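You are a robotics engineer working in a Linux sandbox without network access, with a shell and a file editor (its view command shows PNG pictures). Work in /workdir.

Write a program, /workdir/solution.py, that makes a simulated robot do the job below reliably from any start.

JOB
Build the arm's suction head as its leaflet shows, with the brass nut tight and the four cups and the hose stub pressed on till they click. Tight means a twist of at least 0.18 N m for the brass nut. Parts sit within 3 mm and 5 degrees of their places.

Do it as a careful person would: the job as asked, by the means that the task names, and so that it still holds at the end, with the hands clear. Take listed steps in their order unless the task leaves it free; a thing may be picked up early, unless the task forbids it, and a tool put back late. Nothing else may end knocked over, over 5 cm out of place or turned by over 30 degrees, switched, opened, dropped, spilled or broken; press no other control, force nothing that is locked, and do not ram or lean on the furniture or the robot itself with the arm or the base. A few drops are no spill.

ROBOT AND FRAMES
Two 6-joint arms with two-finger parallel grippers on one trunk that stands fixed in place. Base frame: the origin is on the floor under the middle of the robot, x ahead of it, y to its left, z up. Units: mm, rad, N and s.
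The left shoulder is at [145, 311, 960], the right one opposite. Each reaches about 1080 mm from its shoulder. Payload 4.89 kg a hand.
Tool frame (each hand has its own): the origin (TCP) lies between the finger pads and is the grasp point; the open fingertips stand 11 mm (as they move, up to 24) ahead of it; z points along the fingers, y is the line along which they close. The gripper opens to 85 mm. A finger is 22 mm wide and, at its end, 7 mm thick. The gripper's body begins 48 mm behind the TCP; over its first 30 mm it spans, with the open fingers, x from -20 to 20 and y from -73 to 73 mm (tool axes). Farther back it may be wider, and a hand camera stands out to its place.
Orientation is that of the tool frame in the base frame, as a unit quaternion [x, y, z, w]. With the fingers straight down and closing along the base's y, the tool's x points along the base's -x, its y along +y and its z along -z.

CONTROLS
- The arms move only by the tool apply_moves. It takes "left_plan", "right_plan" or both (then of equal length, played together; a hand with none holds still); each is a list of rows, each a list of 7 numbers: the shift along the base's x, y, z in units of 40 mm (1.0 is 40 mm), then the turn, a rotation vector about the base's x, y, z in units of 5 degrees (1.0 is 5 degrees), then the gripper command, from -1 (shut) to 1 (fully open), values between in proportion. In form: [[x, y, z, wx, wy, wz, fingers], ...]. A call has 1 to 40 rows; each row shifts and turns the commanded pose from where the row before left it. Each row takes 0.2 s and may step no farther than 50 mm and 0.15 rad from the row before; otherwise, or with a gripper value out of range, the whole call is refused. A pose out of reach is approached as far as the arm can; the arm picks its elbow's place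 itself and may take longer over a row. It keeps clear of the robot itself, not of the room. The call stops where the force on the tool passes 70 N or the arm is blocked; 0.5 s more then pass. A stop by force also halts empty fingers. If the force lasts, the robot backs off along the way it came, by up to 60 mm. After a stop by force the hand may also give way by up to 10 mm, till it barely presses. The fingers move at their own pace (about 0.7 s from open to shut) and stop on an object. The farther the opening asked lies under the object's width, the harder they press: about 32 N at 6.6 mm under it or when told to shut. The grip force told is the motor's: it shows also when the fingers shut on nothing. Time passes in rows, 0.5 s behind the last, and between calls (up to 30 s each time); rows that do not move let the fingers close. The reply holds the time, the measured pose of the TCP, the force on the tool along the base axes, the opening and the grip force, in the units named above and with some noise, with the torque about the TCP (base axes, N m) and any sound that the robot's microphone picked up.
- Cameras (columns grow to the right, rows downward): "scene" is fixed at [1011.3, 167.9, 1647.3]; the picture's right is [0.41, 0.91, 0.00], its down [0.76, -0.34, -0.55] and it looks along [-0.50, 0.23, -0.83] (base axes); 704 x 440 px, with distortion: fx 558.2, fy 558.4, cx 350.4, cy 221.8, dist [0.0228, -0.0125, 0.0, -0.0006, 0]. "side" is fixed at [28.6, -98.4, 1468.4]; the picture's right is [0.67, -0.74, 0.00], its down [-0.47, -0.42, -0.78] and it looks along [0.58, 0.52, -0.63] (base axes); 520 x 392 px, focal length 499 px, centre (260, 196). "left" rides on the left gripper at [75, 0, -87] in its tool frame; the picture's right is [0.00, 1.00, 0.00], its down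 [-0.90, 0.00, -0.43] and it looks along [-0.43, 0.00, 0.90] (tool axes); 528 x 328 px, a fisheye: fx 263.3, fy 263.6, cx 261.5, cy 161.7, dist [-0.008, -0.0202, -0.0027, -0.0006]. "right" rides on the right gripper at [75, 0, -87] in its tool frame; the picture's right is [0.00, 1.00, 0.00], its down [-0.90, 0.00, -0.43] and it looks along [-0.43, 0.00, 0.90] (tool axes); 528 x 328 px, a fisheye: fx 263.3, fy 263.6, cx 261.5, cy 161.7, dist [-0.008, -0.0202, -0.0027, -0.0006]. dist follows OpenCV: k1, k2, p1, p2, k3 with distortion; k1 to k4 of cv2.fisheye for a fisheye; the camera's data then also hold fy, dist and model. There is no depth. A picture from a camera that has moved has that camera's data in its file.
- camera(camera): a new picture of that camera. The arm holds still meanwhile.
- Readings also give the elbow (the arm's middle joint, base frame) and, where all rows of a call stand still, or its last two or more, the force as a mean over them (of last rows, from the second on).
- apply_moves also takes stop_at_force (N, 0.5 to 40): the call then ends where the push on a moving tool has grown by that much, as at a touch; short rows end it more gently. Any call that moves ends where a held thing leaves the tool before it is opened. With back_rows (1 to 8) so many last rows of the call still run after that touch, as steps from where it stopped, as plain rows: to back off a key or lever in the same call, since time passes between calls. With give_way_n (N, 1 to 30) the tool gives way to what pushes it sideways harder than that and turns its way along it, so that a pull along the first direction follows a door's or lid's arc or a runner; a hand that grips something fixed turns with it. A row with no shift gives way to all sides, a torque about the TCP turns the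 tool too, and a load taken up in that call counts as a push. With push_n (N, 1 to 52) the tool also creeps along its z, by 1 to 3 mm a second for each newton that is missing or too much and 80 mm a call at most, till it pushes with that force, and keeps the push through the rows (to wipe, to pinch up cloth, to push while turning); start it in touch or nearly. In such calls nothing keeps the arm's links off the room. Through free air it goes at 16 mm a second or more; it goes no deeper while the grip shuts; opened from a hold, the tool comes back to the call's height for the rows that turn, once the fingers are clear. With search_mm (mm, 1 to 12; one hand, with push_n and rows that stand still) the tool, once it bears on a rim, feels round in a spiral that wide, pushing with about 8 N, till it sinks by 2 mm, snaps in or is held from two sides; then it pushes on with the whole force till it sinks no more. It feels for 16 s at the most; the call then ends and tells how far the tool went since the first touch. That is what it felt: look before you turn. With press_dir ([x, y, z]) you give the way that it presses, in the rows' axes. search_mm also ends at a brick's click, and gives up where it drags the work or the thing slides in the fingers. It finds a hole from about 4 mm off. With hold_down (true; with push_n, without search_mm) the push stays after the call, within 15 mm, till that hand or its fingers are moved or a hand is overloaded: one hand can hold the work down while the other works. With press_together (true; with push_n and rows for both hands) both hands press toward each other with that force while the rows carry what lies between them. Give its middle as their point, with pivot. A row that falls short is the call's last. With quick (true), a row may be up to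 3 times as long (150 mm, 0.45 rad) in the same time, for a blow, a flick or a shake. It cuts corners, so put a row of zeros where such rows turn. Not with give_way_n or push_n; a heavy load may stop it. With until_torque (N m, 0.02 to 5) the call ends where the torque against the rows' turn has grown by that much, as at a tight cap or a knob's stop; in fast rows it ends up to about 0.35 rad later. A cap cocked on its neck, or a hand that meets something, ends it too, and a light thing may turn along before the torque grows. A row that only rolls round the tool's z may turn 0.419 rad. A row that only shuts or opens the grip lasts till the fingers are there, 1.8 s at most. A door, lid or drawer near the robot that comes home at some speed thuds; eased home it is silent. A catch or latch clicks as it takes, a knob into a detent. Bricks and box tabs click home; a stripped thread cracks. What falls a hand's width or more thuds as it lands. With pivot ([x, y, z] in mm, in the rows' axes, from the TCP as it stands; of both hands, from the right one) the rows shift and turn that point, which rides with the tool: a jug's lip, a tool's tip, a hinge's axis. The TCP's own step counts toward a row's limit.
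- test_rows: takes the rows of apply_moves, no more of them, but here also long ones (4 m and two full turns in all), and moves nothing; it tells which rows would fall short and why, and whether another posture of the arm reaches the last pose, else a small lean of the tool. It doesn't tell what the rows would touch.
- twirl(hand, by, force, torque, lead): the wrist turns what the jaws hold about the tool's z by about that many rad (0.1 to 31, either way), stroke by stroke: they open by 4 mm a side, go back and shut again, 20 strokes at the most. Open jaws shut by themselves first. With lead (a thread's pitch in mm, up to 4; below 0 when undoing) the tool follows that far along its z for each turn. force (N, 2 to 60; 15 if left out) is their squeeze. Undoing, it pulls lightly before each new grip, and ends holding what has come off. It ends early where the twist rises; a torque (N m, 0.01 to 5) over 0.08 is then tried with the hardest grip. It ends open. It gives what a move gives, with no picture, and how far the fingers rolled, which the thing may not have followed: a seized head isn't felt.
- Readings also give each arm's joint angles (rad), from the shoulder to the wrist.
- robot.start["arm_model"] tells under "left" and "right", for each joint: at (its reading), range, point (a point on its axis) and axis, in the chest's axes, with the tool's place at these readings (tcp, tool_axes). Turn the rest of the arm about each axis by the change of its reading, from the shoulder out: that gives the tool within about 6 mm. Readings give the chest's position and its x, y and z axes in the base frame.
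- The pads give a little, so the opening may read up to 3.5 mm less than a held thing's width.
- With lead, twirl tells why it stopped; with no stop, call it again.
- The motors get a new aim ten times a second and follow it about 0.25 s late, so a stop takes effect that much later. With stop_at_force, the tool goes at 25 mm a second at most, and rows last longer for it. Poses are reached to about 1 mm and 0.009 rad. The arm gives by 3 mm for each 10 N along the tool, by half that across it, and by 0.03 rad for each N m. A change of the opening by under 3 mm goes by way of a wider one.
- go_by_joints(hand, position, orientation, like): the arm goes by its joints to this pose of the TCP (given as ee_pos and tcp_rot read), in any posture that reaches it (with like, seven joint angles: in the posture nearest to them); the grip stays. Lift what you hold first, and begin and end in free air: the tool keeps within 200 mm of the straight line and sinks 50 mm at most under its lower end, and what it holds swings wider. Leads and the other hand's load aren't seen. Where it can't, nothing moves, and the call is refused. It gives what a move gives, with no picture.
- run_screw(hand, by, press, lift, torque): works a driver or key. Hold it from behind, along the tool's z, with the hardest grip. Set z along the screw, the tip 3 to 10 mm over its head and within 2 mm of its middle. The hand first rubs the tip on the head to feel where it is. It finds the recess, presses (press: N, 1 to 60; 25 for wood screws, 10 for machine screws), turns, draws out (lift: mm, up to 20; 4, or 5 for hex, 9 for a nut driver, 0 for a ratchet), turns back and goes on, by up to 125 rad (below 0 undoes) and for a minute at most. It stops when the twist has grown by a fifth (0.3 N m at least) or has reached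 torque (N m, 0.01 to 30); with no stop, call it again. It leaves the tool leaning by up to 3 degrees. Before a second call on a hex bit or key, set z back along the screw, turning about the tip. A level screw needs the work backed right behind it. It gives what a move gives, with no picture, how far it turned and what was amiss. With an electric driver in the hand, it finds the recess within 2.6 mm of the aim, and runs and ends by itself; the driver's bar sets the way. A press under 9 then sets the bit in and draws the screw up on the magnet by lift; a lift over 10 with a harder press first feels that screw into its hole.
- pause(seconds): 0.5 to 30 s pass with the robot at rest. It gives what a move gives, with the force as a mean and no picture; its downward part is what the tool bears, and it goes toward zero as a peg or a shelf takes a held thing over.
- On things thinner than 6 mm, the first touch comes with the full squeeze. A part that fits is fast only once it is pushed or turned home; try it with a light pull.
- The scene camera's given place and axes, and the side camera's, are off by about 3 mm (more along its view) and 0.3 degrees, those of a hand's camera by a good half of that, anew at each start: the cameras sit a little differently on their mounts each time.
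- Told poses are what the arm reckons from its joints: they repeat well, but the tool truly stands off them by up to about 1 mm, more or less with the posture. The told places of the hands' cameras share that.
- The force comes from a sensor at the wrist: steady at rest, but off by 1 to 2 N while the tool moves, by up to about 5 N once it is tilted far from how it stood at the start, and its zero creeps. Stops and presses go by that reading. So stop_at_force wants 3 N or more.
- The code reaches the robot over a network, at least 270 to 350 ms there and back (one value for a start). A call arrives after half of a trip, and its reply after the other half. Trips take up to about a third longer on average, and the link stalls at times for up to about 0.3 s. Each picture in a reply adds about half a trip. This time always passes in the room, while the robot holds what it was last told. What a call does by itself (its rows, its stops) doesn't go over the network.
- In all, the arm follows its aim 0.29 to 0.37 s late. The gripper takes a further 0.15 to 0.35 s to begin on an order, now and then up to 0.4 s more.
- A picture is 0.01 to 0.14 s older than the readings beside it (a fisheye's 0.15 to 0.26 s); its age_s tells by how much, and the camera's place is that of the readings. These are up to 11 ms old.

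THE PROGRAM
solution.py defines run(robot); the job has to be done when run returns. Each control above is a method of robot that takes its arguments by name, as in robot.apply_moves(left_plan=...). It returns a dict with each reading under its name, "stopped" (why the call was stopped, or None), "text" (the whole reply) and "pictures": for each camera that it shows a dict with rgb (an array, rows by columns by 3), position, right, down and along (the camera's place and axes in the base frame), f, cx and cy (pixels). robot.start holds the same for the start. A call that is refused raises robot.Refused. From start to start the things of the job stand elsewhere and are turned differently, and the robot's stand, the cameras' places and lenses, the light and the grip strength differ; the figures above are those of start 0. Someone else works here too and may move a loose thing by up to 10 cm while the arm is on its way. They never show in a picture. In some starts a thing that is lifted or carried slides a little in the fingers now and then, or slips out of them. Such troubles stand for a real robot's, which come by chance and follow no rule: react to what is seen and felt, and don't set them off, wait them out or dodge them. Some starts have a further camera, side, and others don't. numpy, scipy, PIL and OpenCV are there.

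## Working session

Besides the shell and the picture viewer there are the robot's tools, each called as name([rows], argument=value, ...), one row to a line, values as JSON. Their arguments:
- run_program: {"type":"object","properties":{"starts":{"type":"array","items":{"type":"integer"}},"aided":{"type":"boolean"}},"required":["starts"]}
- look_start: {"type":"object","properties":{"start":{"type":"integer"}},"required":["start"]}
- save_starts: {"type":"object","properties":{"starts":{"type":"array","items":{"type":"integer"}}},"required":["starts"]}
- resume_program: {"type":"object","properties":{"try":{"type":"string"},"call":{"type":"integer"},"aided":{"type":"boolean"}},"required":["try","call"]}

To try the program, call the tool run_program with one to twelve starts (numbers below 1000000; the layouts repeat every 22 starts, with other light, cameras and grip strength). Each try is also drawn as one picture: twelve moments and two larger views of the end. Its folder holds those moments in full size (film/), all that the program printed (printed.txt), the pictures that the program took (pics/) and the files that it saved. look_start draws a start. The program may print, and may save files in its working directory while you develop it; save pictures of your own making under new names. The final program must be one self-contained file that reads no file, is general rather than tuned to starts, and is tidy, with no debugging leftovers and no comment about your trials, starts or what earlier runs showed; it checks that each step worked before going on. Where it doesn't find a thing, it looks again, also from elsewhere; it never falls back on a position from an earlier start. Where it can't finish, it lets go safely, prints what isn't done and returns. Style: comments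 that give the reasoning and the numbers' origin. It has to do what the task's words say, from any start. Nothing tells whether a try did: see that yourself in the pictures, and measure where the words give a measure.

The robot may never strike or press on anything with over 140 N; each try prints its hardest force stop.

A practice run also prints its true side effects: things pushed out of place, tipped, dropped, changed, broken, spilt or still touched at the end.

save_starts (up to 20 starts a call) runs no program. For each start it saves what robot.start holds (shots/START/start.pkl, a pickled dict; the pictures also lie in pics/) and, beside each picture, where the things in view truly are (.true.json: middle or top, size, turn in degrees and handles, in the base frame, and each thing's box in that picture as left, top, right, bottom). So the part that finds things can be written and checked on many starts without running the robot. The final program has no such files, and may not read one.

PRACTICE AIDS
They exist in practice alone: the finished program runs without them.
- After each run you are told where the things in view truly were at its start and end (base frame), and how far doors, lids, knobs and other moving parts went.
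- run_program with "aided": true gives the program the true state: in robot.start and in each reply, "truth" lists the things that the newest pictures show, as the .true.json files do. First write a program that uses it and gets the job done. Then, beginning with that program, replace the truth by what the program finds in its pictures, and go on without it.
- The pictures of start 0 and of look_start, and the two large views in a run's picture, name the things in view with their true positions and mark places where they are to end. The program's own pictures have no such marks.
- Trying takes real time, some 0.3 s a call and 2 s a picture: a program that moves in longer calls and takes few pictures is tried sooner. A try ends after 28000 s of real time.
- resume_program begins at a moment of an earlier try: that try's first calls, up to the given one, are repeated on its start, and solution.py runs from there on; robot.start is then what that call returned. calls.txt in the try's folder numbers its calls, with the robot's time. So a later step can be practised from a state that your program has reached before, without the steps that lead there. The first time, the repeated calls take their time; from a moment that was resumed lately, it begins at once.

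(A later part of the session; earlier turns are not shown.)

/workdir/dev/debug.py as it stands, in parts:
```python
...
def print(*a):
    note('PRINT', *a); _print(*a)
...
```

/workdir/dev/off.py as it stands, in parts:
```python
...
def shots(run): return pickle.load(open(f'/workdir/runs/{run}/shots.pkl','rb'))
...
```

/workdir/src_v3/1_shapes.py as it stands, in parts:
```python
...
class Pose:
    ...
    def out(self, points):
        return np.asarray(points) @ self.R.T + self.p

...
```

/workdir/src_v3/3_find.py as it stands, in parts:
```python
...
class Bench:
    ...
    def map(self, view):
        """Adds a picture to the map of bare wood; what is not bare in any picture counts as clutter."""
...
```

```bash
cd /workdir; grep -n "=====\|PRINT" runs/030_start1/log.txt; awk '/===== suction cup/{c++} c>=2' runs/030_start1/log.txt | cut -c1-230 | sed -n 1,150p
```

```text
2:    ===== head body
43:    ===== hose stub
95:    ===== impeller
127:    ===== seal ring
159:    ===== pleated filter
191:    ===== filter cover
223:    ===== nozzle cross
255:    ===== light ring
287:    ===== brass nut
363:    ===== suction cup
403:    PRINT Trying again: the suction cup did not click.
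438:    PRINT Trying again: the right arm falls short.
440:    PRINT Trying another spot: the right arm falls short.
480:    PRINT Trying again: the right arm falls short.
482:    PRINT Trying another spot: the right arm falls short.
527:    PRINT Trying again: the suction cup sticks 19 mm above its seat.
577:    ===== suction cup
594:    PRINT Trying again: the suction cup has slid in the fingers.
639:    ===== suction cup
673:    ===== suction cup
707:    PRINT Trying again: the suction cup is no longer where it was seen.
718:    PRINT Trying again: the suction cup is no longer where it was seen.
729:    PRINT Trying again: the suction cup is no longer where it was seen.
740:    PRINT Trying again: the suction cup is no longer where it was seen.
751:    PRINT Trying again: the suction cup is no longer where it was seen.
816:    PRINT Giving up: the suction cup is no longer where it was seen. Not done: suction cup.
    ===== suction cup
    plan suction cup right 0.0 room 15.0 distance 747.29
#317 t=624 r n=11  p=[804.5, -349.4, 887.9] y=-143 F=[0.4, 0.9, 0.7] T=0.0 w=35.2 
#318 shot 99 right 
    seen suction cup 0 1.0 [ 807.74 -355.88  740.  ] yaw 0.0 tilt 0.0 share 0.83/69
#319 t=626 r n=4  p=[808.2, -354.8, 803.3] y=-142 F=[0.0, 0.1, 1.2] T=0.02 w=35.2 
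#320 shot 100 right 
    close [ 807.92 -355.06  740.  ] yaw 0.0 tilt 0.0 share 0.85/71
#321 t=629 r n=4 {'stop_at_force': 5} p=[808.0, -354.9, 773.3] y=-142 F=[0.3, 0.5, 1.6] T=0.02 w=35.2 
#322 t=630 r n=2  p=[808.0, -354.8, 773.5] y=-142 F=[0.5, 0.5, 1.7] T=0.01 w=19.9 
#323 shot 101 right 
    gripped [ 808.16 -354.66  740.  ] yaw 0.0 tilt 0.0 share 0.80/54
    room 8.07
#324 t=636 r n=21  p=[588.6, -51.0, 897.2] y=152 F=[0.7, 0.1, 0.7] T=-0.02 w=19.6 
#325 shot 102 right ['suction cup [589.0, -51.0, 864.0] 107.0 t0']
    snapshot 18 0.19
    SLID [589.61 -52.44 850.63] yaw -65.8 tilt 0.9 share 0.81/58 [  0.45  -0.54 -13.34] [ 0.73 -0.2  -0.93]
    PRINT Trying again: the suction cup has slid in the fingers.
#326 t=639 r n=4  p=[588.6, -51.2, 911.8] y=152 F=[0.4, 0.4, 0.7] T=0.01 w=19.6 
    set down [462. -24. 788.] lean 0.25 room 15.0
#327 t=642 r n=10  p=[461.9, -23.3, 850.5] y=157 F=[0.3, 0.6, 1.1] T=0.01 w=19.6 
#328 shot 103 right ['suction cup [463.0, -23.0, 817.0] 112.0 t0']
    snapshot 0 0.81
    held [463.6  -24.64 802.73] yaw -60.6 tilt 0.6 share 0.86/59 [-0.24 -0.16  0.  ]
#329 t=647 r n=10 {'stop_at_force': 5} p=[461.9, -23.2, 787.3] y=157 F=[0.5, 0.6, 2.3] T=0.02 w=19.6 stopped in row 10 (right hand): the force on the tool changed by as much as was asked
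    touched at [463.58696672 -24.46564194 739.53074414] height -0.55 tilt 0.51
#330 t=648 r n=2  p=[461.9, -23.2, 787.3] y=157 F=[0.5, 0.6, 1.4] T=0.02 w=26.8 
#331 t=651 r n=6  p=[462.5, -22.9, 888.6] y=157 F=[0.4, 0.1, 1.0] T=-0.03 w=26.8 
#332 t=652 r n=3  p=[462.5, -22.9, 888.6] y=157 F=[0.5, 0.0, 0.9] T=-0.04 w=26.8 
    plan suction cup right 0.0 room 15.0 distance 565.21
#333 t=654 r n=3  p=[462.8, -23.7, 888.4] y=157 F=[0.1, 0.7, 0.9] T=-0.02 w=34.8 
#334 shot 104 right 
    seen suction cup 0 1.0 [462.9  -24.79 740.  ] yaw 0.0 tilt 0.0 share 0.93/69
#335 t=656 r n=4  p=[463.6, -24.0, 803.0] y=157 F=[0.0, 0.5, 1.3] T=0.02 w=34.8 
#336 shot 105 right 
    close [463.61 -24.33 740.  ] yaw 0.0 tilt 0.0 share 0.93/71
#337 t=659 r n=4 {'stop_at_force': 5} p=[463.6, -24.2, 773.2] y=157 F=[0.2, 0.4, 1.3] T=-0.02 w=34.8 
#338 t=660 r n=2  p=[463.6, -24.1, 773.3] y=157 F=[0.3, 0.2, 1.3] T=-0.01 w=19.6 
#339 shot 106 right 
    gripped [463.76 -24.14 740.  ] yaw 0.0 tilt 0.0 share 0.79/53
    room 7.66
#340 t=664 r n=12  p=[589.9, -52.4, 896.5] y=151 F=[0.0, 0.9, 1.3] T=0.01 w=19.6 
#341 shot 107 right ['suction cup [589.0, -51.0, 878.0] 106.0 t0']
    snapshot 0 0.78
    held [590.38 -52.7  863.43] yaw -6.1 tilt 0.2 share 0.75/52 [0.05 0.08 0.  ]
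    head [628.88 -73.42 740.  ] yaw 61.4 tilt 0.0 share 0.90/73
#342 t=667 r n=4  p=[589.8, -52.3, 864.4] y=151 F=[0.4, 0.6, 1.2] T=-0.02 w=19.6 
#343 shot 108 right ['suction cup [589.0, -51.0, 846.0] 106.0 t0']
    snapshot 0 0.76
    held [590.15 -52.82 831.24] yaw -6.1 tilt 0.2 share 0.65/52 [-0.03 -0.09  0.  ]
    head [629.17 -73.83 740.  ] yaw 61.4 tilt 0.0 share 0.87/71
    shift [ 1.23 -0.58 -0.  ] turn 0.0 tilt 0.13
#344 t=668 r n=1  p=[591.0, -53.0, 864.4] y=151 F=[0.5, 0.8, 1.5] T=-0.01 w=19.6 
#345 t=670 r n=3 {'stop_at_force': 6.0} p=[591.1, -53.0, 850.7] y=151 F=[0.8, 0.5, -1.5] T=0.01 w=19.6 stopped in row 3 (right hand): the force on the tool changed by as much as was asked
    gap 3.54
#346 t=672 r n=3 {'push_n': 12} p=[591.1, -52.8, 846.9] y=151 F=[-2.7, 1.3, 8.2] T=0.01 w=19.6 heard: snap
    gap -0.26
#347 t=674 r n=2  p=[591.1, -52.8, 846.9] y=151 F=[0.6, 0.6, 1.3] T=0.0 w=27.1 
#348 t=675 r n=4  p=[591.2, -53.1, 889.6] y=151 F=[0.1, 0.4, 0.8] T=0.02 w=27.1 
#349 shot 109 right 
    head [628.78 -74.32 740.  ] yaw 61.5 tilt 0.1 share 0.88/160
    placed [590.95 -53.45 813.99] yaw 61.5 tilt 0.3 share 0.80/71 [-0.06  0.32 -0.01] best [590.95 -53.45 813.99] yaw 61.5 tilt 0.3 share 0.80/71
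    ===== suction cup
    plan suction cup right 0.0 room 15.0 distance 778.16
#350 t=679 r n=10  p=[753.5, -67.5, 889.6] y=-150 F=[0.2, 1.1, 1.4] T=0.01 w=35.2 
#351 shot 110 right 
    seen suction cup 0 1.0 [759.43 -74.79 740.  ] yaw -0.0 tilt 0.0 share 0.90/69
#352 t=681 r n=4  p=[759.9, -73.6, 802.7] y=-150 F=[0.0, 0.9, 1.3] T=0.01 w=35.2 
#353 shot 111 right 
    close [759.52 -74.13 740.  ] yaw 0.0 tilt 0.0 share 0.89/71
#354 t=684 r n=4 {'stop_at_force': 5} p=[759.7, -73.5, 773.4] y=-150 F=[0.3, 0.6, 1.5] T=0.03 w=35.2 
#355 t=686 r n=2  p=[759.7, -73.5, 773.6] y=-150 F=[0.4, 0.9, 1.5] T=0.02 w=19.6 
#356 shot 112 right 
    gripped [759.79 -73.58 740.  ] yaw 0.0 tilt 0.0 share 0.91/53
    room 7.7
#357 t=690 r n=12  p=[608.2, -111.7, 898.1] y=-118 F=[0.6, 0.9, 0.7] T=-0.01 w=19.6 
#358 shot 113 right ['suction cup [608.0, -112.0, 879.0] 21.0 t0']
    snapshot 0 0.76
    held [ 607.78 -111.99  863.97] yaw 31.3 tilt 0.1 share 0.77/53 [0.06 0.   0.  ]
    head [627.35 -73.53 740.  ] yaw 61.3 tilt 0.1 share 0.76/115
#359 t=692 r n=4  p=[607.2, -111.0, 864.9] y=-118 F=[0.3, 0.6, 1.3] T=0.01 w=19.6 
#360 shot 114 right ['suction cup [607.0, -111.0, 846.0] 21.0 t0']
    snapshot 0 0.77
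    held [ 607.25 -111.7   831.06] yaw 31.3 tilt 0.1 share 0.68/53 [0.06 0.   0.  ]
    head [628.03 -73.2  740.  ] yaw 61.4 tilt 0.2 share 0.88/111
    shift [ 0.17  0.68 -0.  ] turn 0.0 tilt 0.06
#361 t=693 r n=1  p=[607.2, -111.0, 864.9] y=-118 F=[0.1, 0.5, 1.6] T=0.01 w=19.6 
#362 t=695 r n=3 {'stop_at_force': 6.0} p=[607.7, -110.8, 851.1] y=-118 F=[0.5, 0.8, -2.5] T=0.02 w=19.6 stopped in row 3 (right hand): the force on the tool changed by as much as was asked
    gap 3.26
#363 t=697 r n=3 {'push_n': 12} p=[608.2, -111.0, 847.5] y=-118 F=[-3.1, -0.4, 9.0] T=0.03 w=19.6 heard: snap
    gap -0.34
#364 t=698 r n=2  p=[608.3, -111.0, 847.6] y=-118 F=[0.2, 0.5, 1.7] T=0.01 w=27.1 
#365 t=700 r n=4  p=[607.9, -111.0, 889.1] y=-118 F=[0.3, 0.6, 0.8] T=0.0 w=27.1 
#366 shot 115 right 
    head [627.81 -74.59 740.  ] yaw 62.1 tilt 0.3 share 0.84/192
    placed [ 607.72 -112.34  814.18] yaw 62.1 tilt 0.4 share 0.79/70 [0.05 0.26 0.18] best [ 607.72 -112.34  814.18] yaw 62.1 tilt 0.4 share 0.79/70
    ===== suction cup
#367 t=705 r n=17  p=[379.7, -477.8, 1059.9] y=145 F=[0.4, 0.3, 1.4] T=0.01 w=27.1 
#368 shot 116 scene 
    plan suction cup right None room -inf distance 1120.55
#369 shot 117 scene 
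#370 t=718 r n=14  p=[697.9, -91.0, 1059.9] y=-164 F=[0.0, 0.5, 1.4] T=0.0 w=27.1 
#371 shot 118 right 
    plan suction cup right 15.0 room 4.62 distance 676.8
#372 t=727 r n=19  p=[600.7, -12.5, 890.7] y=-67 F=[-0.5, 0.3, 1.5] T=0.03 w=35.2 
#373 shot 119 right 
    seen suction cup 0 0.84 [603.03 -19.95 740.  ] yaw 0.0 tilt 0.0 share 0.41/58
    seen suction cup 180 0.82 [602.06 -17.87 769.  ] yaw 180.0 tilt 180.0 share 0.91/23
    seen suction cup 88 0.62 [585.51  -9.99 750.09] yaw -14.2 tilt 88.0 share 0.34/88
    plan suction cup right -30.0 room 11.32 distance 674.93
#374 t=734 r n=24  p=[596.5, -8.5, 891.1] y=127 F=[-0.9, 0.9, 0.5] T=0.02 w=35.2 
#375 shot 120 right 
    seen suction cup 88 0.78 [592.95  -6.9  750.09] yaw -49.7 tilt 88.0 share 0.55/66
    seen suction cup 180 0.71 [602.25 -17.93 769.  ] yaw -180.0 tilt 180.0 share 0.51/35
    seen suction cup 0 0.72 [601.27 -16.54 740.  ] yaw -0.0 tilt 0.0 share 0.42/73
    plan suction cup right 25.0 room 2.82 distance 675.1
#376 t=741 r n=26  p=[596.2, -10.6, 890.4] y=-50 F=[-0.8, 0.7, 0.8] T=0.03 w=35.2 
#377 shot 121 right 
    seen suction cup 180 0.99 [601.85 -17.82 769.  ] yaw 180.0 tilt 180.0 share 0.83/24
    seen suction cup 0 0.99 [602.45 -19.01 740.  ] yaw -0.0 tilt 0.0 share 0.57/58
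    seen suction cup 88 0.74 [609.12   0.92 750.09] yaw -108.4 tilt 88.0 share 0.38/81
    plan suction cup right 25.0 room 6.64 distance 674.58
#378 t=744 r n=4  p=[600.7, -15.0, 890.4] y=-60 F=[-1.4, 1.1, 0.9] T=0.04 w=35.2 
#379 shot 122 right 
    seen suction cup 0 0.99 [602.6  -19.06 740.  ] yaw -0.0 tilt 0.0 share 0.59/58
    seen suction cup 180 0.99 [601.72 -17.76 769.  ] yaw -180.0 tilt 180.0 share 0.91/23
    seen suction cup 88 0.74 [597.4   -9.19 750.09] yaw -66.8 tilt 88.0 share 0.53/70
#380 t=746 r n=4  p=[600.6, -15.2, 805.5] y=-60 F=[-0.8, 1.2, 0.6] T=0.01 w=35.2 
#381 shot 123 right 
    close [602.28 -18.52 740.  ] yaw -0.0 tilt 0.0 share 0.47/58
    PRINT Trying again: the suction cup is no longer where it was seen.
#382 t=749 r n=5  p=[600.2, -15.2, 890.9] y=-60 F=[-0.7, 0.8, 0.2] T=0.03 w=35.2 
    plan suction cup right 25.0 room 6.53 distance 674.66
#383 t=750 r n=3  p=[600.2, -15.2, 890.8] y=-60 F=[-0.9, 0.7, 0.1] T=0.04 w=35.2 
#384 shot 124 right 
    seen suction cup 0 0.99 [602.91 -18.78 740.  ] yaw -0.0 tilt 0.0 share 0.55/58
    seen suction cup 180 0.99 [601.94 -17.56 769.  ] yaw -180.0 tilt 180.0 share 0.82/22
    seen suction cup 88 0.73 [593.29  -3.82 750.09] yaw -56.3 tilt 88.0 share 0.50/88
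#385 t=753 r n=4  p=[601.8, -15.2, 805.1] y=-60 F=[-1.1, 0.8, 0.8] T=0.07 w=35.2 
#386 shot 125 right 
    close [602.52 -18.57 740.  ] yaw -0.0 tilt 0.0 share 0.40/58
    PRINT Trying again: the suction cup is no longer where it was seen.
#387 t=756 r n=5  p=[601.5, -15.1, 890.5] y=-60 F=[-0.9, 0.9, 0.7] T=0.02 w=35.2 
    plan suction cup right 25.0 room 6.61 distance 675.08
#388 t=757 r n=3  p=[601.4, -15.2, 890.5] y=-60 F=[-1.0, 1.0, 0.3] T=0.0 w=35.2 
#389 shot 126 right 
    seen suction cup 0 0.99 [602.73 -19.24 740.  ] yaw -0.0 tilt 0.0 share 0.57/58
    seen suction cup 180 0.98 [601.95 -17.86 769.  ] yaw 180.0 tilt 180.0 share 0.87/23
    seen suction cup 88 0.72 [592.89  -4.74 750.09] yaw -57.3 tilt 88.0 share 0.38/88
#390 t=760 r n=4  p=[600.9, -15.3, 806.1] y=-60 F=[-1.0, 0.8, 0.5] T=0.05 w=35.2 
```

```bash
cd /workdir; sed -n 363,576p runs/030_start1/log.txt | cut -c1-210; cat dev/show.py
```

```text
    ===== suction cup
    plan suction cup right 0.0 room 15.0 distance 544.76
#205 t=395 r n=12  p=[532.7, -147.3, 885.6] y=180 F=[0.5, -0.3, 0.7] T=0.01 w=35.5 
#206 shot 65 right 
    seen suction cup 0 1.0 [ 538.64 -154.53  740.  ] yaw 0.0 tilt 0.0 share 0.90/69
#207 t=397 r n=4  p=[538.8, -153.5, 803.3] y=180 F=[0.2, -0.4, 1.3] T=0.02 w=35.5 
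#208 shot 66 right 
    close [ 539.14 -153.91  740.  ] yaw 0.0 tilt 0.0 share 0.97/70
#209 t=400 r n=4 {'stop_at_force': 5} p=[539.8, -152.9, 772.8] y=180 F=[0.4, 0.2, 1.4] T=0.01 w=35.5 
#210 t=402 r n=2  p=[539.6, -153.0, 772.7] y=180 F=[0.4, 0.0, 1.1] T=0.02 w=19.6 
#211 shot 67 right 
    gripped [ 539.6  -153.41  740.  ] yaw 0.0 tilt 0.0 share 0.80/55
    room 7.21
#212 t=406 r n=15  p=[637.7, -37.3, 894.0] y=-106 F=[0.0, -0.6, 0.8] T=0.01 w=19.6 
#213 shot 68 right ['suction cup [638.0, -38.0, 876.0] 62.0 t1']
    snapshot 0 0.64
    held [637.05 -37.9  860.99] yaw 73.9 tilt 0.2 share 0.67/55 [0.08 0.12 0.  ]
    head [623.64 -77.85 740.  ] yaw 73.8 tilt 0.0 share 0.55/262
#214 t=408 r n=4  p=[636.3, -35.7, 864.2] y=-106 F=[0.3, -0.3, 1.0] T=0.02 w=19.6 
#215 shot 69 right ['suction cup [636.0, -36.0, 846.0] 62.0 t1']
    snapshot 0 0.63
    held [635.6  -36.49 830.99] yaw 73.9 tilt 0.2 share 0.71/55 [-0.07  0.02  0.  ]
    head [623.74 -77.79 740.  ] yaw 73.4 tilt 0.0 share 0.52/246
    shift [ 0.51 -0.22 -0.  ] turn 0.0 tilt 0.13
#216 t=410 r n=1  p=[636.3, -35.7, 864.2] y=-106 F=[0.2, -0.3, 0.8] T=0.01 w=19.6 
#217 t=412 r n=3 {'stop_at_force': 6.0} p=[636.5, -36.4, 855.4] y=-106 F=[0.3, 0.0, 1.6] T=0.02 w=19.6 stopped in row 3 (right hand): the force on the tool changed by as much as was asked
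    gap 8.19
#218 t=413 r n=2 {'stop_at_force': 6.0} p=[636.6, -36.4, 855.4] y=-106 F=[0.5, 0.2, 2.3] T=0.01 w=19.6 stopped in row 2 (right hand): the force on the tool changed by as much as was asked
    gap 8.19
#219 t=425 r n=3 {'push_n': 10, 'search_mm': 3} p=[636.1, -37.3, 846.5] y=-105 F=[0.6, 0.3, 2.5] T=0.02 w=19.6 the right tool went since the first touch: [-0.3, -1.0, -8.9] stopped in row 3 (right hand): it san
#220 t=426 r n=1 {'stop_at_force': 6.0} p=[636.0, -37.3, 846.5] y=-105 F=[0.9, 0.3, 2.1] T=0.03 w=19.6 stopped in row 1 (right hand): the force on the tool changed by as much as was asked
    gap -0.71
#221 t=428 r n=3 {'push_n': 12} p=[636.1, -37.2, 846.3] y=-105 F=[-1.7, -1.0, 11.9] T=0.01 w=19.6 
    gap -0.91
#222 t=429 r n=3 {'push_n': 18} p=[636.2, -37.1, 846.3] y=-105 F=[-3.5, -1.8, 18.4] T=0.01 w=19.6 
    gap -0.91
#223 t=431 r n=3 {'push_n': 24} p=[636.5, -36.9, 846.2] y=-105 F=[-4.7, -2.6, 24.5] T=0.0 w=19.6 
    gap -1.01
#224 t=433 r n=2  p=[636.6, -37.0, 845.3] y=-105 F=[0.3, 0.1, 1.8] T=0.0 w=27.1 
#225 t=435 r n=5  p=[636.1, -37.2, 884.9] y=-105 F=[0.5, 0.2, 0.3] T=0.01 w=27.1 
    PRINT Trying again: the suction cup did not click.
#226 t=436 r n=3  p=[636.0, -37.2, 884.9] y=-105 F=[0.5, 0.0, 0.4] T=0.0 w=27.1 
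#227 shot 70 right 
    head [627.64 -72.53 740.  ] yaw 73.8 tilt 0.0 share 0.56/248
    placed [639.68 -31.23 814.01] yaw 73.8 tilt 0.0 share 0.01/71 [0.02 0.01 0.01] best [639.64 -31.16 818.54] yaw 73.8 tilt 0.1 share 0.08/72
#228 t=440 r n=10  p=[652.2, -66.7, 930.3] y=-161 F=[0.1, 0.2, 0.8] T=0.0 w=27.1 
#229 shot 71 right 
    head [627.81 -72.79 740.  ] yaw 73.1 tilt 0.0 share 0.56/257
    placed [640.3  -31.65 814.  ] yaw 73.1 tilt 0.1 share 0.13/70 [ 0.  0. -0.] best [640.24 -31.58 818.51] yaw 73.1 tilt 0.1 share 0.20/71
#230 t=445 r n=17  p=[603.3, -56.0, 930.2] y=-46 F=[0.9, -0.2, 0.8] T=0.01 w=27.1 
#231 shot 72 right 
    head [627.66 -73.37 740.  ] yaw 72.7 tilt 0.0 share 0.56/256
    placed [640.36 -32.4  813.97] yaw 72.7 tilt 0.2 share 0.17/70 [-0.09 -0.09 -0.03] best [640.36 -32.4  813.97] yaw 72.7 tilt 0.2 share 0.17/70
#232 t=453 r n=31  p=[620.2, -105.4, 929.9] y=85 F=[0.4, 0.1, 0.8] T=-0.02 w=27.1 
#233 shot 73 right 
    head [628.12 -73.18 740.  ] yaw 71.5 tilt 0.0 share 0.58/240
    placed [642.01 -32.35 814.04] yaw 71.5 tilt 0.3 share 0.26/58 [0.27 0.05 0.04] best [641.74 -32.38 820.  ] yaw 71.5 tilt 0.0 share 0.33/58
    plan suction cup right 0.0 room 15.0 distance 662.29
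#234 t=456 r n=10  p=[562.1, 12.2, 885.4] y=135 F=[0.1, -0.3, 1.0] T=0.0 w=35.2 
#235 shot 74 right 
    seen suction cup 0 1.0 [569.36   4.33 740.  ] yaw 0.0 tilt 0.0 share 0.97/70
#236 t=458 r n=4  p=[569.1, 4.8, 803.0] y=135 F=[0.5, 0.0, 1.0] T=0.0 w=35.2 
#237 shot 75 right 
    close [569.87   4.35 740.  ] yaw 0.0 tilt 0.0 share 0.90/71
#238 t=461 r n=4 {'stop_at_force': 5} p=[570.1, 5.3, 773.0] y=135 F=[0.3, -0.2, 0.9] T=0.02 w=35.2 
#239 t=463 r n=2  p=[570.1, 5.3, 773.0] y=135 F=[0.4, -0.2, 0.9] T=0.01 w=19.9 
#240 shot 76 right 
    gripped [570.41   4.76 740.  ] yaw 0.0 tilt 0.0 share 0.85/53
    room 7.27
#241 t=468 r n=19  p=[641.4, -32.7, 894.2] y=-116 F=[0.4, -0.1, 0.9] T=0.02 w=19.9 
#242 shot 77 right ['suction cup [641.0, -33.0, 876.0] 56.0 t0', 'suction cup [637.0, -38.0, 828.0] 62.0 t0']
    snapshot 0 0.55
    held [640.93 -33.4  861.11] yaw 108.9 tilt 0.2 share 0.66/53 [0.07 0.14 0.  ]
    head [627.61 -73.04 740.  ] yaw 72.0 tilt 0.0 share 0.54/260
#243 t=470 r n=4  p=[642.9, -30.1, 875.0] y=-116 F=[-1.6, -0.4, 25.6] T=0.03 w=19.9 
    PRINT Trying again: the right arm falls short.
#244 t=472 r n=4  p=[641.4, -31.1, 882.8] y=-116 F=[0.2, -0.3, 0.4] T=0.0 w=19.9 
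    PRINT Trying another spot: the right arm falls short.
#245 t=474 r n=4  p=[641.4, -31.0, 894.1] y=-116 F=[0.6, -0.2, 0.9] T=0.0 w=19.9 
    set down [656.  96. 773.] lean -0.19 room 15.0
#246 t=477 r n=10  p=[656.7, 96.9, 836.1] y=-120 F=[0.4, -0.4, 1.0] T=0.04 w=19.9 
#247 shot 78 right ['suction cup [656.0, 96.0, 818.0] 51.0 t2']
    snapshot 0 0.53
    held [656.04  96.31 802.89] yaw 104.6 tilt 0.2 share 0.55/53 [-0.1   0.05  0.  ]
#248 t=481 r n=10 {'stop_at_force': 5} p=[656.6, 97.2, 773.1] y=-120 F=[0.5, -0.3, 2.0] T=0.01 w=19.9 stopped in row 10 (right hand): the force on the tool changed by as much as was asked
    touched at [655.93675348  96.72046928 739.88867892] height -0.15 tilt 0.23
#249 t=483 r n=2  p=[656.5, 97.1, 773.1] y=-120 F=[0.8, -0.1, 0.9] T=0.0 w=27.1 
#250 t=485 r n=6  p=[656.7, 96.9, 885.2] y=-120 F=[0.6, 0.0, 0.8] T=0.0 w=27.1 
#251 t=487 r n=3  p=[656.7, 96.9, 885.2] y=-120 F=[0.3, 0.1, 0.7] T=0.01 w=27.1 
    plan suction cup right 0.0 room 15.0 distance 788.7
#252 t=488 r n=3  p=[656.4, 97.5, 885.2] y=-121 F=[0.8, -0.4, 0.6] T=0.0 w=35.2 
#253 shot 79 right 
    seen suction cup 0 1.0 [655.41  94.46 740.  ] yaw 0.0 tilt 0.0 share 0.90/68
#254 t=490 r n=4  p=[655.2, 95.6, 802.9] y=-121 F=[0.2, -0.1, 0.6] T=-0.01 w=35.2 
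#255 shot 80 right 
    close [655.46  95.33 740.  ] yaw 0.0 tilt 0.0 share 0.85/71
#256 t=493 r n=4 {'stop_at_force': 5} p=[656.0, 95.9, 773.5] y=-121 F=[0.2, 0.0, 1.5] T=0.02 w=35.2 
#257 t=495 r n=2  p=[656.0, 95.9, 773.5] y=-121 F=[0.8, -0.4, 1.5] T=0.03 w=19.9 
#258 shot 81 right 
    gripped [655.75  95.68 740.  ] yaw 0.0 tilt 0.0 share 0.80/55
    room 7.85
#259 t=502 r n=27  p=[641.0, -30.7, 894.4] y=72 F=[0.6, 0.4, 0.4] T=0.01 w=19.9 
#260 shot 82 right ['suction cup [641.0, -29.0, 875.0] -118.0 t0', 'suction cup [636.0, -37.0, 828.0] 62.0 t2']
    snapshot 1 0.6
    held [641.4  -31.56 861.16] yaw -167.9 tilt 0.0 share 0.86/56 [-0.08  0.16  0.  ]
    head [626.02 -74.34 740.  ] yaw 72.0 tilt 0.0 share 0.34/61
#261 t=507 r n=19  p=[655.6, -62.3, 930.0] y=-160 F=[0.3, 0.4, 0.3] T=0.01 w=19.9 
#262 shot 83 right ['suction cup [655.0, -62.0, 911.0] 10.0 t1']
    find head [627.61488719 -73.04291153 740.00000908] [627.9  -72.73 740.  ] yaw 61.7 tilt 0.0 share 0.76/267
    base [628.06 -73.36 740.  ] yaw 60.7 tilt 0.0 share 0.75/122
    room 7.72
#263 t=520 r n=21  p=[647.8, -33.9, 894.2] y=62 F=[0.3, 0.0, 1.0] T=0.02 w=19.9 
#264 shot 84 right ['suction cup [648.0, -32.0, 875.0] -128.0 t0', 'suction cup [636.0, -37.0, 828.0] 62.0 t2']
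    snapshot 1 0.58
    held [648.03 -34.81 861.17] yaw -178.0 tilt 0.1 share 0.80/56 [-0.01 -0.02  0.  ]
    head [627.44 -73.54 740.  ] yaw 61.6 tilt 0.0 share 0.75/65
#265 t=522 r n=4  p=[650.4, -33.8, 875.6] y=62 F=[1.8, 0.9, 24.5] T=0.01 w=19.6 
    PRINT Trying again: the right arm falls short.
#266 t=523 r n=4  p=[648.3, -34.6, 882.5] y=62 F=[0.3, -0.2, 0.6] T=-0.01 w=19.6 
    PRINT Trying another spot: the right arm falls short.
#267 t=525 r n=4  p=[648.5, -34.7, 894.0] y=62 F=[0.1, -0.2, 0.8] T=-0.01 w=19.6 
    set down [648.  96. 773.] lean 0.41 room 15.0
#268 t=529 r n=14  p=[647.3, 96.5, 836.4] y=135 F=[0.1, -0.1, 1.1] T=0.02 w=19.6 
#269 shot 85 right ['suction cup [647.0, 97.0, 818.0] -55.0 t2']
    snapshot -1 0.45
    held [648.15  95.45 803.41] yaw -104.8 tilt 0.2 share 0.75/52 [ 0.32 -0.46 -0.  ]
#270 t=534 r n=10 {'stop_at_force': 5} p=[647.1, 96.2, 773.5] y=135 F=[0.4, 0.2, 2.3] T=0.02 w=19.6 stopped in row 10 (right hand): the force on the tool changed by as much as was asked
    touched at [647.94023471  95.16755524 740.50993737] height 0.48 tilt 0.19
#271 t=535 r n=2  p=[647.1, 96.2, 773.5] y=135 F=[0.2, 0.0, 1.3] T=0.02 w=27.1 
#272 t=537 r n=6  p=[647.0, 96.4, 884.7] y=135 F=[0.4, 0.3, 0.8] T=0.01 w=27.1 
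#273 t=539 r n=3  p=[647.0, 96.4, 884.7] y=135 F=[0.5, 0.1, 0.9] T=0.01 w=27.1 
    plan suction cup right 0.0 room 15.0 distance 781.66
#274 t=540 r n=3  p=[648.1, 95.9, 884.7] y=135 F=[0.3, 0.1, 0.8] T=0.01 w=35.2 
#275 shot 86 right 
    seen suction cup 0 1.0 [647.35  95.17 740.  ] yaw 0.0 tilt 0.0 share 0.97/69
#276 t=543 r n=4  p=[647.0, 95.6, 802.9] y=135 F=[0.7, 0.4, 1.2] T=0.01 w=35.2 
#277 shot 87 right 
    close [647.77  95.07 740.  ] yaw 0.0 tilt 0.0 share 0.89/71
#278 t=545 r n=4 {'stop_at_force': 5} p=[648.1, 96.1, 772.7] y=135 F=[0.6, -0.1, 1.0] T=0.01 w=35.2 
#279 t=547 r n=2  p=[648.1, 96.1, 772.8] y=135 F=[0.8, 0.3, 1.1] T=0.01 w=19.6 
#280 shot 88 right 
    gripped [648.84  95.22 740.  ] yaw 0.0 tilt 0.0 share 0.81/53
    room 3.23
#281 t=552 r n=17  p=[647.5, -36.3, 894.0] y=-141 F=[0.3, 0.7, 0.5] T=0.01 w=19.6 
#282 shot 89 right ['suction cup [647.0, -36.0, 876.0] 28.0 t0', 'suction cup [637.0, -38.0, 828.0] 61.0 t0']
    snapshot 0 0.49
    held [647.95 -36.33 860.73] yaw 83.9 tilt 0.4 share 0.75/53 [0.04 0.17 0.  ]
    head [627.9  -72.65 740.  ] yaw 61.9 tilt 0.0 share 0.75/264
#283 t=554 r n=4  p=[649.9, -34.8, 873.9] y=-140 F=[1.1, 0.3, 21.2] T=0.02 w=19.6 
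#284 shot 90 right ['suction cup [649.0, -35.0, 857.0] 27.0 t2', 'suction cup [637.0, -37.0, 828.0] 61.0 t2']
    snapshot -1 0.44
    held [651.28 -33.89 840.51] yaw 84.3 tilt 0.6 share 0.60/53 [ 0.71  0.58 -0.  ]
    head [627.87 -72.5  740.  ] yaw 61.9 tilt 0.0 share 0.74/258
    shift [-2.42 -0.16 -0.  ] turn 0.0 tilt 0.63
#285 t=556 r n=1  p=[648.8, -34.4, 873.9] y=-140 F=[4.1, 0.0, 21.0] T=0.04 w=19.6 
#286 t=557 r n=4 {'stop_at_force': 6.0} p=[647.3, -34.3, 866.4] y=-140 F=[1.3, 1.0, 3.4] T=0.01 w=19.2 stopped in row 3 (right hand): the force on the tool changed by as much as was asked
    gap 19.02
#287 t=559 r n=3 {'stop_at_force': 6.0} p=[646.4, -34.7, 866.8] y=-140 F=[1.2, 1.0, 2.8] T=-0.01 w=19.2 stopped in row 2 (right hand): the force on the tool changed by as much as was asked
    gap 19.42
#288 t=576 r n=3 {'push_n': 10, 'search_mm': 3} p=[646.9, -33.1, 866.3] y=-140 F=[-3.6, -0.1, 8.0] T=-0.01 w=19.2 the right tool went since the first touch: [0.9, 1.7, 0.0]
#289 t=578 r n=3 {'stop_at_force': 6.0} p=[647.1, -33.0, 866.4] y=-141 F=[-0.8, 0.4, 2.8] T=0.02 w=19.2 stopped in row 2 (right hand): the force on the tool changed by as much as was asked
    gap 19.01
#290 t=579 r n=3 {'stop_at_force': 6.0} p=[647.1, -33.3, 866.2] y=-141 F=[-0.9, -0.1, 2.9] T=0.0 w=19.2 stopped in row 2 (right hand): the force on the tool changed by as much as was asked
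    gap 18.81
    PRINT Trying again: the suction cup sticks 19 mm above its seat.
#291 t=580 r n=4  p=[647.8, -33.1, 894.1] y=-141 F=[0.1, 0.2, 0.6] T=-0.01 w=19.2 
    set down [656.  95. 773.] lean 0.22 room 15.0
#292 t=584 r n=10  p=[655.8, 96.0, 836.7] y=-142 F=[0.0, 0.7, 1.4] T=0.01 w=19.2 
#293 shot 91 right ['suction cup [655.0, 96.0, 828.0] 24.0 t4']
    snapshot -14 0.29
    SLID [654.83  94.91 812.66] yaw 82.6 tilt 6.9 share 0.87/54 [-1.31 -1.01  9.26] [ 0.9  -0.08 -1.29]
    set down [654.  94. 765.] lean -6.8 room 15.0
#294 t=587 r n=4  p=[654.2, 94.0, 828.8] y=-142 F=[0.5, 0.1, 1.7] T=0.0 w=19.2 
#295 shot 92 right ['suction cup [654.0, 95.0, 820.0] 24.0 t2']
    snapshot 0 0.88
    held [656.33  95.7  803.54] yaw 82.1 tilt 0.6 share 0.67/54 [ 0.09 -0.07  0.  ]
#296 t=592 r n=10 {'stop_at_force': 5} p=[653.7, 94.3, 765.1] y=-142 F=[-0.1, 0.0, 3.1] T=0.03 w=19.2 stopped in row 10 (right hand): the force on the tool changed by as much as was asked
    touched at [655.79127801  96.07028717 739.84359677] height -0.42 tilt 0.47
#297 t=593 r n=2  p=[653.6, 94.3, 765.1] y=-142 F=[0.5, 0.1, 1.9] T=0.03 w=27.1 
#298 t=596 r n=6  p=[653.8, 94.2, 886.2] y=-142 F=[0.7, 0.4, 1.1] T=-0.01 w=27.1 
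#299 t=597 r n=3  p=[653.8, 94.2, 886.2] y=-142 F=[0.5, 0.3, 1.1] T=-0.01 w=27.1 
    plan suction cup right 0.0 room 15.0 distance 788.31
#300 t=599 r n=3  p=[656.0, 96.7, 886.2] y=-143 F=[0.4, 0.3, 0.8] T=-0.01 w=35.2 
#301 shot 93 right 
    seen suction cup 0 1.0 [654.21  93.78 740.  ] yaw 0.0 tilt 0.0 share 0.87/69
#302 t=601 r n=4  p=[654.3, 94.6, 803.1] y=-143 F=[0.3, 0.2, 1.2] T=0.0 w=35.2 
#303 shot 94 right 
    close [654.84  94.6  740.  ] yaw 0.0 tilt 0.0 share 0.87/71
#304 t=603 r n=4 {'stop_at_force': 5} p=[655.3, 94.9, 773.1] y=-143 F=[0.2, 0.2, 1.2] T=0.01 w=35.2 
#305 t=605 r n=2  p=[655.2, 94.9, 773.0] y=-143 F=[0.2, 0.1, 1.1] T=0.01 w=19.6 
#306 shot 95 right 
    gripped [654.83  94.8  740.  ] yaw 0.0 tilt 0.0 share 0.81/54
    room 3.25
#307 t=609 r n=12  p=[648.4, -34.6, 893.9] y=-141 F=[0.6, 0.9, 1.1] T=0.0 w=19.6 
#308 shot 96 right ['suction cup [648.0, -34.0, 875.0] 25.0 t0']
    snapshot 0 0.82
    held [648.27 -34.53 860.64] yaw 1.6 tilt 0.3 share 0.81/54 [-0.08  0.03  0.  ]
    head [627.95 -72.68 740.  ] yaw 61.7 tilt 0.0 share 0.80/265
#309 t=611 r n=4  p=[648.3, -34.3, 864.6] y=-141 F=[0.3, 0.3, 1.7] T=0.04 w=19.6 
#310 shot 97 right ['suction cup [648.0, -34.0, 846.0] 25.0 t0']
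    snapshot 0 0.83
    held [648.11 -34.55 831.45] yaw 1.5 tilt 0.2 share 0.78/54 [ 0.04 -0.02  0.  ]
    head [627.89 -72.38 740.  ] yaw 61.7 tilt 0.0 share 0.78/255
    shift [ 0.19 -0.1  -0.  ] turn 0.0 tilt 0.07
#311 t=613 r n=1  p=[648.3, -34.3, 864.7] y=-141 F=[-0.2, 0.4, 1.6] T=0.04 w=19.6 
#312 t=615 r n=3 {'stop_at_force': 6.0} p=[648.6, -34.6, 850.8] y=-141 F=[-0.4, 0.1, -2.6] T=-0.01 w=19.6 stopped in row 3 (right hand): the force on the tool changed by as much as was asked
    gap 3.65
#313 t=616 r n=3 {'push_n': 12} p=[648.9, -34.2, 846.8] y=-141 F=[0.0, 0.1, 12.1] T=-0.01 w=19.6 heard: snap
    gap -0.35
#314 t=618 r n=2  p=[649.0, -34.3, 846.9] y=-141 F=[0.2, 0.3, 1.0] T=0.01 w=27.1 
#315 t=620 r n=4  p=[648.5, -34.4, 884.5] y=-141 F=[0.3, 0.0, 1.1] T=0.01 w=27.1 
#316 shot 98 right 
    head [627.67 -73.4  740.  ] yaw 61.4 tilt 0.0 share 0.79/250
    placed [648.42 -35.28 814.18] yaw 61.4 tilt 0.4 share 0.75/71 [0.18 0.36 0.18] best [648.42 -35.28 814.18] yaw 61.4 tilt 0.4 share 0.75/71
import pickle,sys,cv2,numpy as np
S=pickle.load(open(sys.argv[1]+'/shots.pkl','rb'))
print([(i,s['tag']) for i,s in enumerate(S)])
idx=[int(a) for a in sys.argv[2].split(",") if int(a)<len(S)]
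ims=[]
for i in idx:
    im=(255*(S[i]['rgb'][:,:,::-1]/255.)**0.7).astype(np.uint8)[90:328,142:380]
    im=cv2.resize(im,None,fx=2.2,fy=2.2,interpolation=cv2.INTER_CUBIC); cv2.putText(im,f"{i} {S[i]['tag']}",(5,20),0,0.6,(0,255,255),1); ims.append(im)
while len(ims)%3: ims.append(ims[0]*0)
cv2.imwrite('dev/a.png',np.vstack([np.hstack(ims[i:i+3]) for i in range(0,len(ims),3)]))
```

```bash
cd /workdir; sed -n 236,362p runs/030_start1/log.txt | cut -c1-200 | grep -v "n=2  p=" 
```

```text
#129 t=224 r n=16  p=[623.3, -78.6, 888.6] y=156 F=[-0.4, -0.1, -0.4] T=0.01 w=23.6 
#130 shot 50 right ['nozzle cross [622.0, -78.0, 864.0] 163.0 t0']
    snapshot 0 0.46
    held [622.76 -79.01 854.33] yaw -16.5 tilt 0.1 share 0.66/167 [ 0.24 -0.24 -0.  ]
    head [622.84 -79.56 740.  ] yaw 71.8 tilt 0.0 share 0.75/185
#131 t=226 r n=3  p=[622.8, -79.8, 877.1] y=156 F=[0.2, -0.3, 0.1] T=0.02 w=23.6 
#132 shot 51 right ['nozzle cross [622.0, -79.0, 853.0] 163.0 t0']
    snapshot 0 0.46
    held [622.49 -79.96 842.84] yaw -16.5 tilt 0.1 share 0.70/167 [0.01 0.06 0.  ]
    head [623.11 -79.22 740.  ] yaw 71.8 tilt 0.0 share 0.82/179
    shift [ 0.67  0.69 -0.  ] turn -0.17 tilt 0.24
#133 t=228 r n=1  p=[623.5, -78.3, 876.5] y=156 F=[-0.2, -0.6, -0.4] T=0.01 w=23.6 
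#134 t=230 r n=6 {'stop_at_force': 6.0} p=[623.5, -78.3, 840.0] y=156 F=[0.4, -0.3, 0.7] T=0.03 w=23.6 stopped in row 6 (right hand): the force on the tool changed by as much as was asked
    gap -0.26
#136 t=234 r n=4  p=[623.9, -78.3, 879.7] y=156 F=[-0.1, -0.8, -0.2] T=-0.02 w=31.9 
#137 shot 52 right 
    head [623.01 -79.35 740.  ] yaw 71.5 tilt 0.0 share 0.72/154
    placed [623.01 -78.7  806.06] yaw 73.0 tilt 0.1 share 0.79/216 [0.01 0.64 0.06] best [623.01 -78.7  806.06] yaw 73.0 tilt 0.1 share 0.79/216
    ===== light ring
    plan light ring right 0.0 room 15.0 distance 708.07
#138 t=237 r n=8  p=[751.9, -270.5, 879.4] y=158 F=[-0.3, -0.4, -0.2] T=0.03 w=66.0 
#139 shot 53 right 
    seen light ring 0 0.9 [ 756.88 -274.05  740.  ] yaw 0.0 tilt 0.0 share 0.86/137
#140 t=240 r n=5  p=[757.3, -273.0, 781.5] y=157 F=[0.1, -0.5, 0.8] T=0.04 w=66.0 
#141 shot 54 right 
    close [ 757.19 -273.82  740.  ] yaw -0.1 tilt 0.0 share 0.93/141
#142 t=242 r n=3 {'stop_at_force': 5} p=[757.1, -273.2, 762.5] y=157 F=[-0.1, -0.1, 0.7] T=0.01 w=66.0 
#144 shot 55 right 
    gripped [ 757.39 -273.65  740.  ] yaw -0.1 tilt 0.0 share 0.64/141
    room 3.49
#145 t=249 r n=15  p=[622.9, -79.4, 879.1] y=-159 F=[0.2, -1.1, 0.1] T=0.01 w=49.6 
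#146 shot 56 right ['light ring [622.0, -79.0, 862.0] 163.0 t0']
    snapshot 0 0.78
    held [622.87 -79.62 856.68] yaw 43.4 tilt 0.1 share 0.65/141 [-0.12 -0.03  0.  ]
    head [622.65 -78.55 740.  ] yaw 72.9 tilt 0.0 share 0.88/86
#147 t=251 r n=3  p=[622.8, -78.1, 856.4] y=-159 F=[0.4, -0.4, 0.5] T=0.04 w=49.6 
#148 shot 57 right ['light ring [622.0, -78.0, 839.0] 163.0 t0']
    snapshot 0 0.72
    held [623.  -78.6 833.9] yaw 43.3 tilt 0.1 share 0.62/141 [0.2  0.01 0.  ]
    head [622.69 -78.42 740.  ] yaw 73.0 tilt 0.0 share 0.80/98
    shift [-0.31  0.13 -0.  ] turn -0.21 tilt 0.14
#149 t=252 r n=1  p=[622.8, -78.1, 856.5] y=-160 F=[0.3, -0.6, 0.2] T=0.02 w=49.6 
#150 t=255 r n=4 {'stop_at_force': 6.0} p=[623.0, -78.1, 836.4] y=-160 F=[0.3, -0.4, 1.0] T=0.04 w=49.6 stopped in row 4 (right hand): the force on the tool changed by as much as was asked
    gap -0.1
#152 t=258 r n=4  p=[622.6, -77.9, 879.1] y=-160 F=[0.0, -0.3, 0.0] T=0.0 w=58.8 
#153 shot 58 right 
    head [622.71 -78.61 740.  ] yaw 73.1 tilt 0.0 share 0.81/162
    placed [622.7  -78.81 814.11] yaw 73.1 tilt 0.2 share 0.69/141 [-0.01 -0.2   0.11] best [622.3  -78.91 815.08] yaw 73.0 tilt 0.2 share 0.72/141
    ===== brass nut
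    plan brass nut right 0.0 room 15.0 distance 792.58
#154 t=261 r n=7  p=[816.0, -181.1, 879.0] y=-158 F=[0.1, -0.5, 0.2] T=-0.01 w=44.9 
#155 shot 59 right 
    seen brass nut 0 0.98 [ 819.   -185.45  740.  ] yaw 0.0 tilt 0.0 share 0.98/88
#156 t=264 r n=5  p=[818.6, -184.6, 787.8] y=-158 F=[0.0, -0.3, 0.6] T=0.03 w=44.9 
#157 shot 60 right 
    close [ 819.13 -184.68  740.  ] yaw 0.0 tilt 0.0 share 0.81/91
#158 t=266 r n=3 {'stop_at_force': 5} p=[819.4, -184.0, 769.5] y=-158 F=[0.3, 0.0, 0.4] T=0.03 w=44.9 
#160 shot 61 right 
    gripped [ 819.09 -184.69  740.  ] yaw 0.0 tilt 0.0 share 0.90/91
    room 6.9
#161 t=272 r n=14  p=[623.0, -77.7, 885.0] y=-159 F=[0.2, -1.0, -0.5] T=0.0 w=28.8 
#162 shot 62 right ['brass nut [623.0, -78.0, 862.0] 116.0 t0']
    snapshot 0 0.81
    held [622.99 -78.34 855.12] yaw -1.6 tilt 0.2 share 0.88/91 [-0.   -0.01  0.  ]
    head [622.44 -78.81 740.  ] yaw 73.4 tilt 0.0 share 0.76/205
#163 t=274 r n=3  p=[622.4, -78.2, 871.3] y=-159 F=[0.7, -0.3, 0.0] T=0.04 w=28.8 
#164 shot 63 right ['brass nut [622.0, -78.0, 849.0] 116.0 t0']
    snapshot 0 0.79
    held [622.3  -78.56 841.65] yaw -1.6 tilt 0.2 share 0.82/91 [-0.01  0.02  0.  ]
    head [622.61 -78.57 740.  ] yaw 73.1 tilt 0.0 share 0.81/161
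    shift [ 0.33 -0.02 -0.  ] turn 0.0 tilt 0.15
#165 t=276 r n=1  p=[622.4, -78.2, 871.4] y=-159 F=[0.3, -0.5, -0.1] T=0.03 w=28.8 
#166 t=277 r n=3 {'stop_at_force': 6.0} p=[623.2, -78.1, 862.7] y=-159 F=[0.4, -0.1, 0.9] T=-0.02 w=28.8 stopped in row 3 (right hand): the force on the tool changed by as much as was asked
    gap 7.05
#167 t=281 r n=8 {'push_n': 8, 'until_torque': 0.08} p=[622.7, -77.8, 861.2] y=30 F=[-1.8, -1.4, 6.7] T=0.06 w=28.1 
    left 6.46
#169 t=288 r n=16  p=[623.4, -78.2, 862.3] y=9 F=[0.4, -0.5, 0.2] T=0.02 w=37.6 
#171 t=296 r n=15 {'push_n': 8, 'until_torque': 0.08} p=[623.3, -78.0, 859.1] y=31 F=[-1.5, -0.5, 9.0] T=0.03 w=28.1 
    left 5.28
#173 t=303 r n=16  p=[623.5, -77.9, 860.6] y=9 F=[-0.2, -0.8, 0.1] T=0.01 w=37.6 
#175 t=311 r n=15 {'push_n': 8, 'until_torque': 0.08} p=[623.4, -78.0, 858.0] y=31 F=[1.9, 0.1, 6.6] T=0.03 w=28.1 
    left 4.11
#177 t=317 r n=16  p=[623.1, -78.7, 859.2] y=9 F=[0.2, -0.4, 0.6] T=0.01 w=37.6 
#179 t=326 r n=15 {'push_n': 8, 'until_torque': 0.08} p=[623.2, -78.5, 856.4] y=31 F=[-1.3, -0.8, 7.4] T=0.03 w=28.1 
    left 2.94
#181 t=332 r n=16  p=[623.2, -78.4, 858.8] y=9 F=[0.2, -0.6, 0.3] T=0.01 w=37.6 
#183 t=341 r n=15 {'push_n': 8, 'until_torque': 0.08} p=[623.4, -78.2, 855.8] y=31 F=[1.0, -0.3, 6.8] T=0.04 w=28.1 
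    left 1.76
#185 t=347 r n=16  p=[623.0, -78.5, 857.2] y=8 F=[0.0, -0.5, 0.3] T=0.01 w=37.6 
#187 t=356 r n=15 {'push_n': 8, 'until_torque': 0.08} p=[623.5, -78.4, 854.5] y=31 F=[-1.4, -1.4, 6.9] T=0.04 w=28.1 
    left 0.59
#189 t=362 r n=16  p=[622.5, -78.9, 856.7] y=9 F=[0.1, -0.4, 0.4] T=0.01 w=37.6 
#191 t=371 r n=15 {'push_n': 8, 'until_torque': 0.08} p=[623.3, -78.5, 853.7] y=37 F=[0.6, -0.5, 0.8] T=-0.09 w=28.1 stopped in row 15 (right hand): the torque grew by the amount asked
    left -0.56
#193 t=374 r n=4  p=[623.0, -78.5, 855.6] y=97 F=[0.4, -0.4, 0.6] T=0.0 w=37.6 
#195 t=378 r n=3 {'push_n': 11.408000000000001} p=[623.1, -78.3, 855.0] y=97 F=[-1.9, -1.4, 10.3] T=0.04 w=28.1 
#196 t=379 r n=8 {'push_n': 11.408000000000001, 'until_torque': np.float64(0.19682400000000003)} p=[623.7, -77.8, 853.9] y=91 F=[0.5, -1.0, 1.9] T=-0.02 w=28.3 stopped in row 4 (right hand): the torqu
    tighten back 0.0 squeeze 24.5 goal 0.22 0.2 True sunk 1.75
#198 t=382 r n=3  p=[623.7, -77.7, 856.2] y=121 F=[0.4, -0.4, 0.2] T=0.02 w=37.6 
#200 t=386 r n=3 {'push_n': 11.316} p=[623.5, -77.6, 855.5] y=121 F=[-2.5, -2.0, 11.1] T=0.1 w=28.1 
#201 t=388 r n=8 {'push_n': 11.316, 'until_torque': np.float64(0.13539800000000002)} p=[624.0, -76.9, 854.0] y=115 F=[0.9, -0.4, 1.2] T=0.02 w=28.3 stopped in row 4 (right hand): the torque grew by th
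    tighten back 0.0 squeeze 24.7 goal 0.22 0.14 True sunk 1.65
#203 t=391 r n=4  p=[624.0, -76.9, 879.2] y=115 F=[0.5, -0.3, 0.5] T=0.01 w=35.5 
#204 shot 64 right 
    head [624.55 -78.55 740.  ] yaw 73.8 tilt 0.0 share 0.50/145
    placed [624.83 -78.44 826.15] yaw 73.8 tilt 0.2 share 0.80/90 [0.28 0.11 0.15] best [624.6  -77.96 827.22] yaw 73.8 tilt 0.2 share 0.82/90
```

```bash
cd /workdir; cat > dev/yaws.py <<'E'
import pickle,sys
for run in sys.argv[1:]:
    S=pickle.load(open(run+'/shots.pkl','rb')); last=None; out=[]
    for i,s in enumerate(S):
        d={o['name']:o for o in s['truth']}
        if all(k in d for k in('head body','nozzle cross')) and d['nozzle cross']['centre'][2]<820 and d['nozzle cross']['centre'][2]>810:
            b=d['head body']['yaw']; w=lambda a,p:round((a+p/2)%p-p/2)
            row=(round(b),w(d['nozzle cross']['yaw']-b,90),'light ring' in d and d['light ring']['centre'][2]>815 and d['light ring']['centre'][2]<823 and w(d['light ring']['yaw']-d['nozzle cross']['yaw'],30),tuple(map(int,d['nozzle cross']['centre'][:2])))
            if row!=last: out.append(f'{i}:{row}')
            last=row
    print(run[5:],' '.join(out))
E
python dev/yaws.py runs/030*
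```

```text
030_start1 52:(72, 1, False, (623, -77)) 64:(62, 1, 0, (624, -76)) 70:(61, 1, 0, (628, -71)) 91:(61, 0, 1, (628, -71)) 98:(60, 1, 0, (628, -72)) 115:(61, 1, 0, (628, -73)) 123:(62, 1, -1, (628, -74))
030_start13 58:(-53, 1, False, (589, 73)) 68:(-53, 1, 1, (589, 73)) 83:(-54, -2, 1, (590, 73)) 86:(-54, -4, 0, (591, 73)) 89:(-54, 20, -2, (591, 73)) 92:(-55, 18, -2, (592, 73))
030_start18 51:(-56, 2, False, (728, -38)) 57:(-56, 2, 0, (729, -37)) 71:(-95, 1, 0, (731, -38)) 77:(-96, 1, 1, (732, -39)) 83:(-95, 1, 0, (732, -39)) 93:(-95, 1, 0, (732, -40))
030_start3 75:(22, 2, False, (780, -67)) 85:(22, 2, 0, (779, -67)) 91:(21, 1, 1, (781, -65)) 108:(21, 1, 1, (781, -66)) 114:(21, 2, 0, (781, -66))
030_start4 43:(-28, 2, False, (693, -115)) 55:(-31, 1, 1, (695, -114)) 67:(-31, 1, 0, (696, -113)) 73:(-31, 1, 0, (695, -113)) 83:(-31, 1, 0, (696, -113))
030_start5 56:(-146, 1, False, (758, 48)) 62:(-146, 1, 1, (758, 48)) 72:(-150, 1, 0, (760, 47)) 86:(-150, 1, 0, (759, 47)) 92:(-150, 1, 0, (760, 46)) 102:(-151, 1, 1, (760, 47))
030_start6 50:(-64, -33, False, (687, 79)) 56:(-64, 2, False, (695, -136)) 68:(-65, 2, 0, (697, -134)) 84:(-65, 2, 0, (697, -135)) 94:(-65, 2, 0, (696, -134))
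030_start8 48:(-87, 2, False, (630, -271)) 54:(-87, 2, 0, (630, -272)) 60:(-92, 2, 0, (632, -270)) 78:(-92, 2, 0, (632, -269)) 84:(-92, 2, -1, (632, -268))
```

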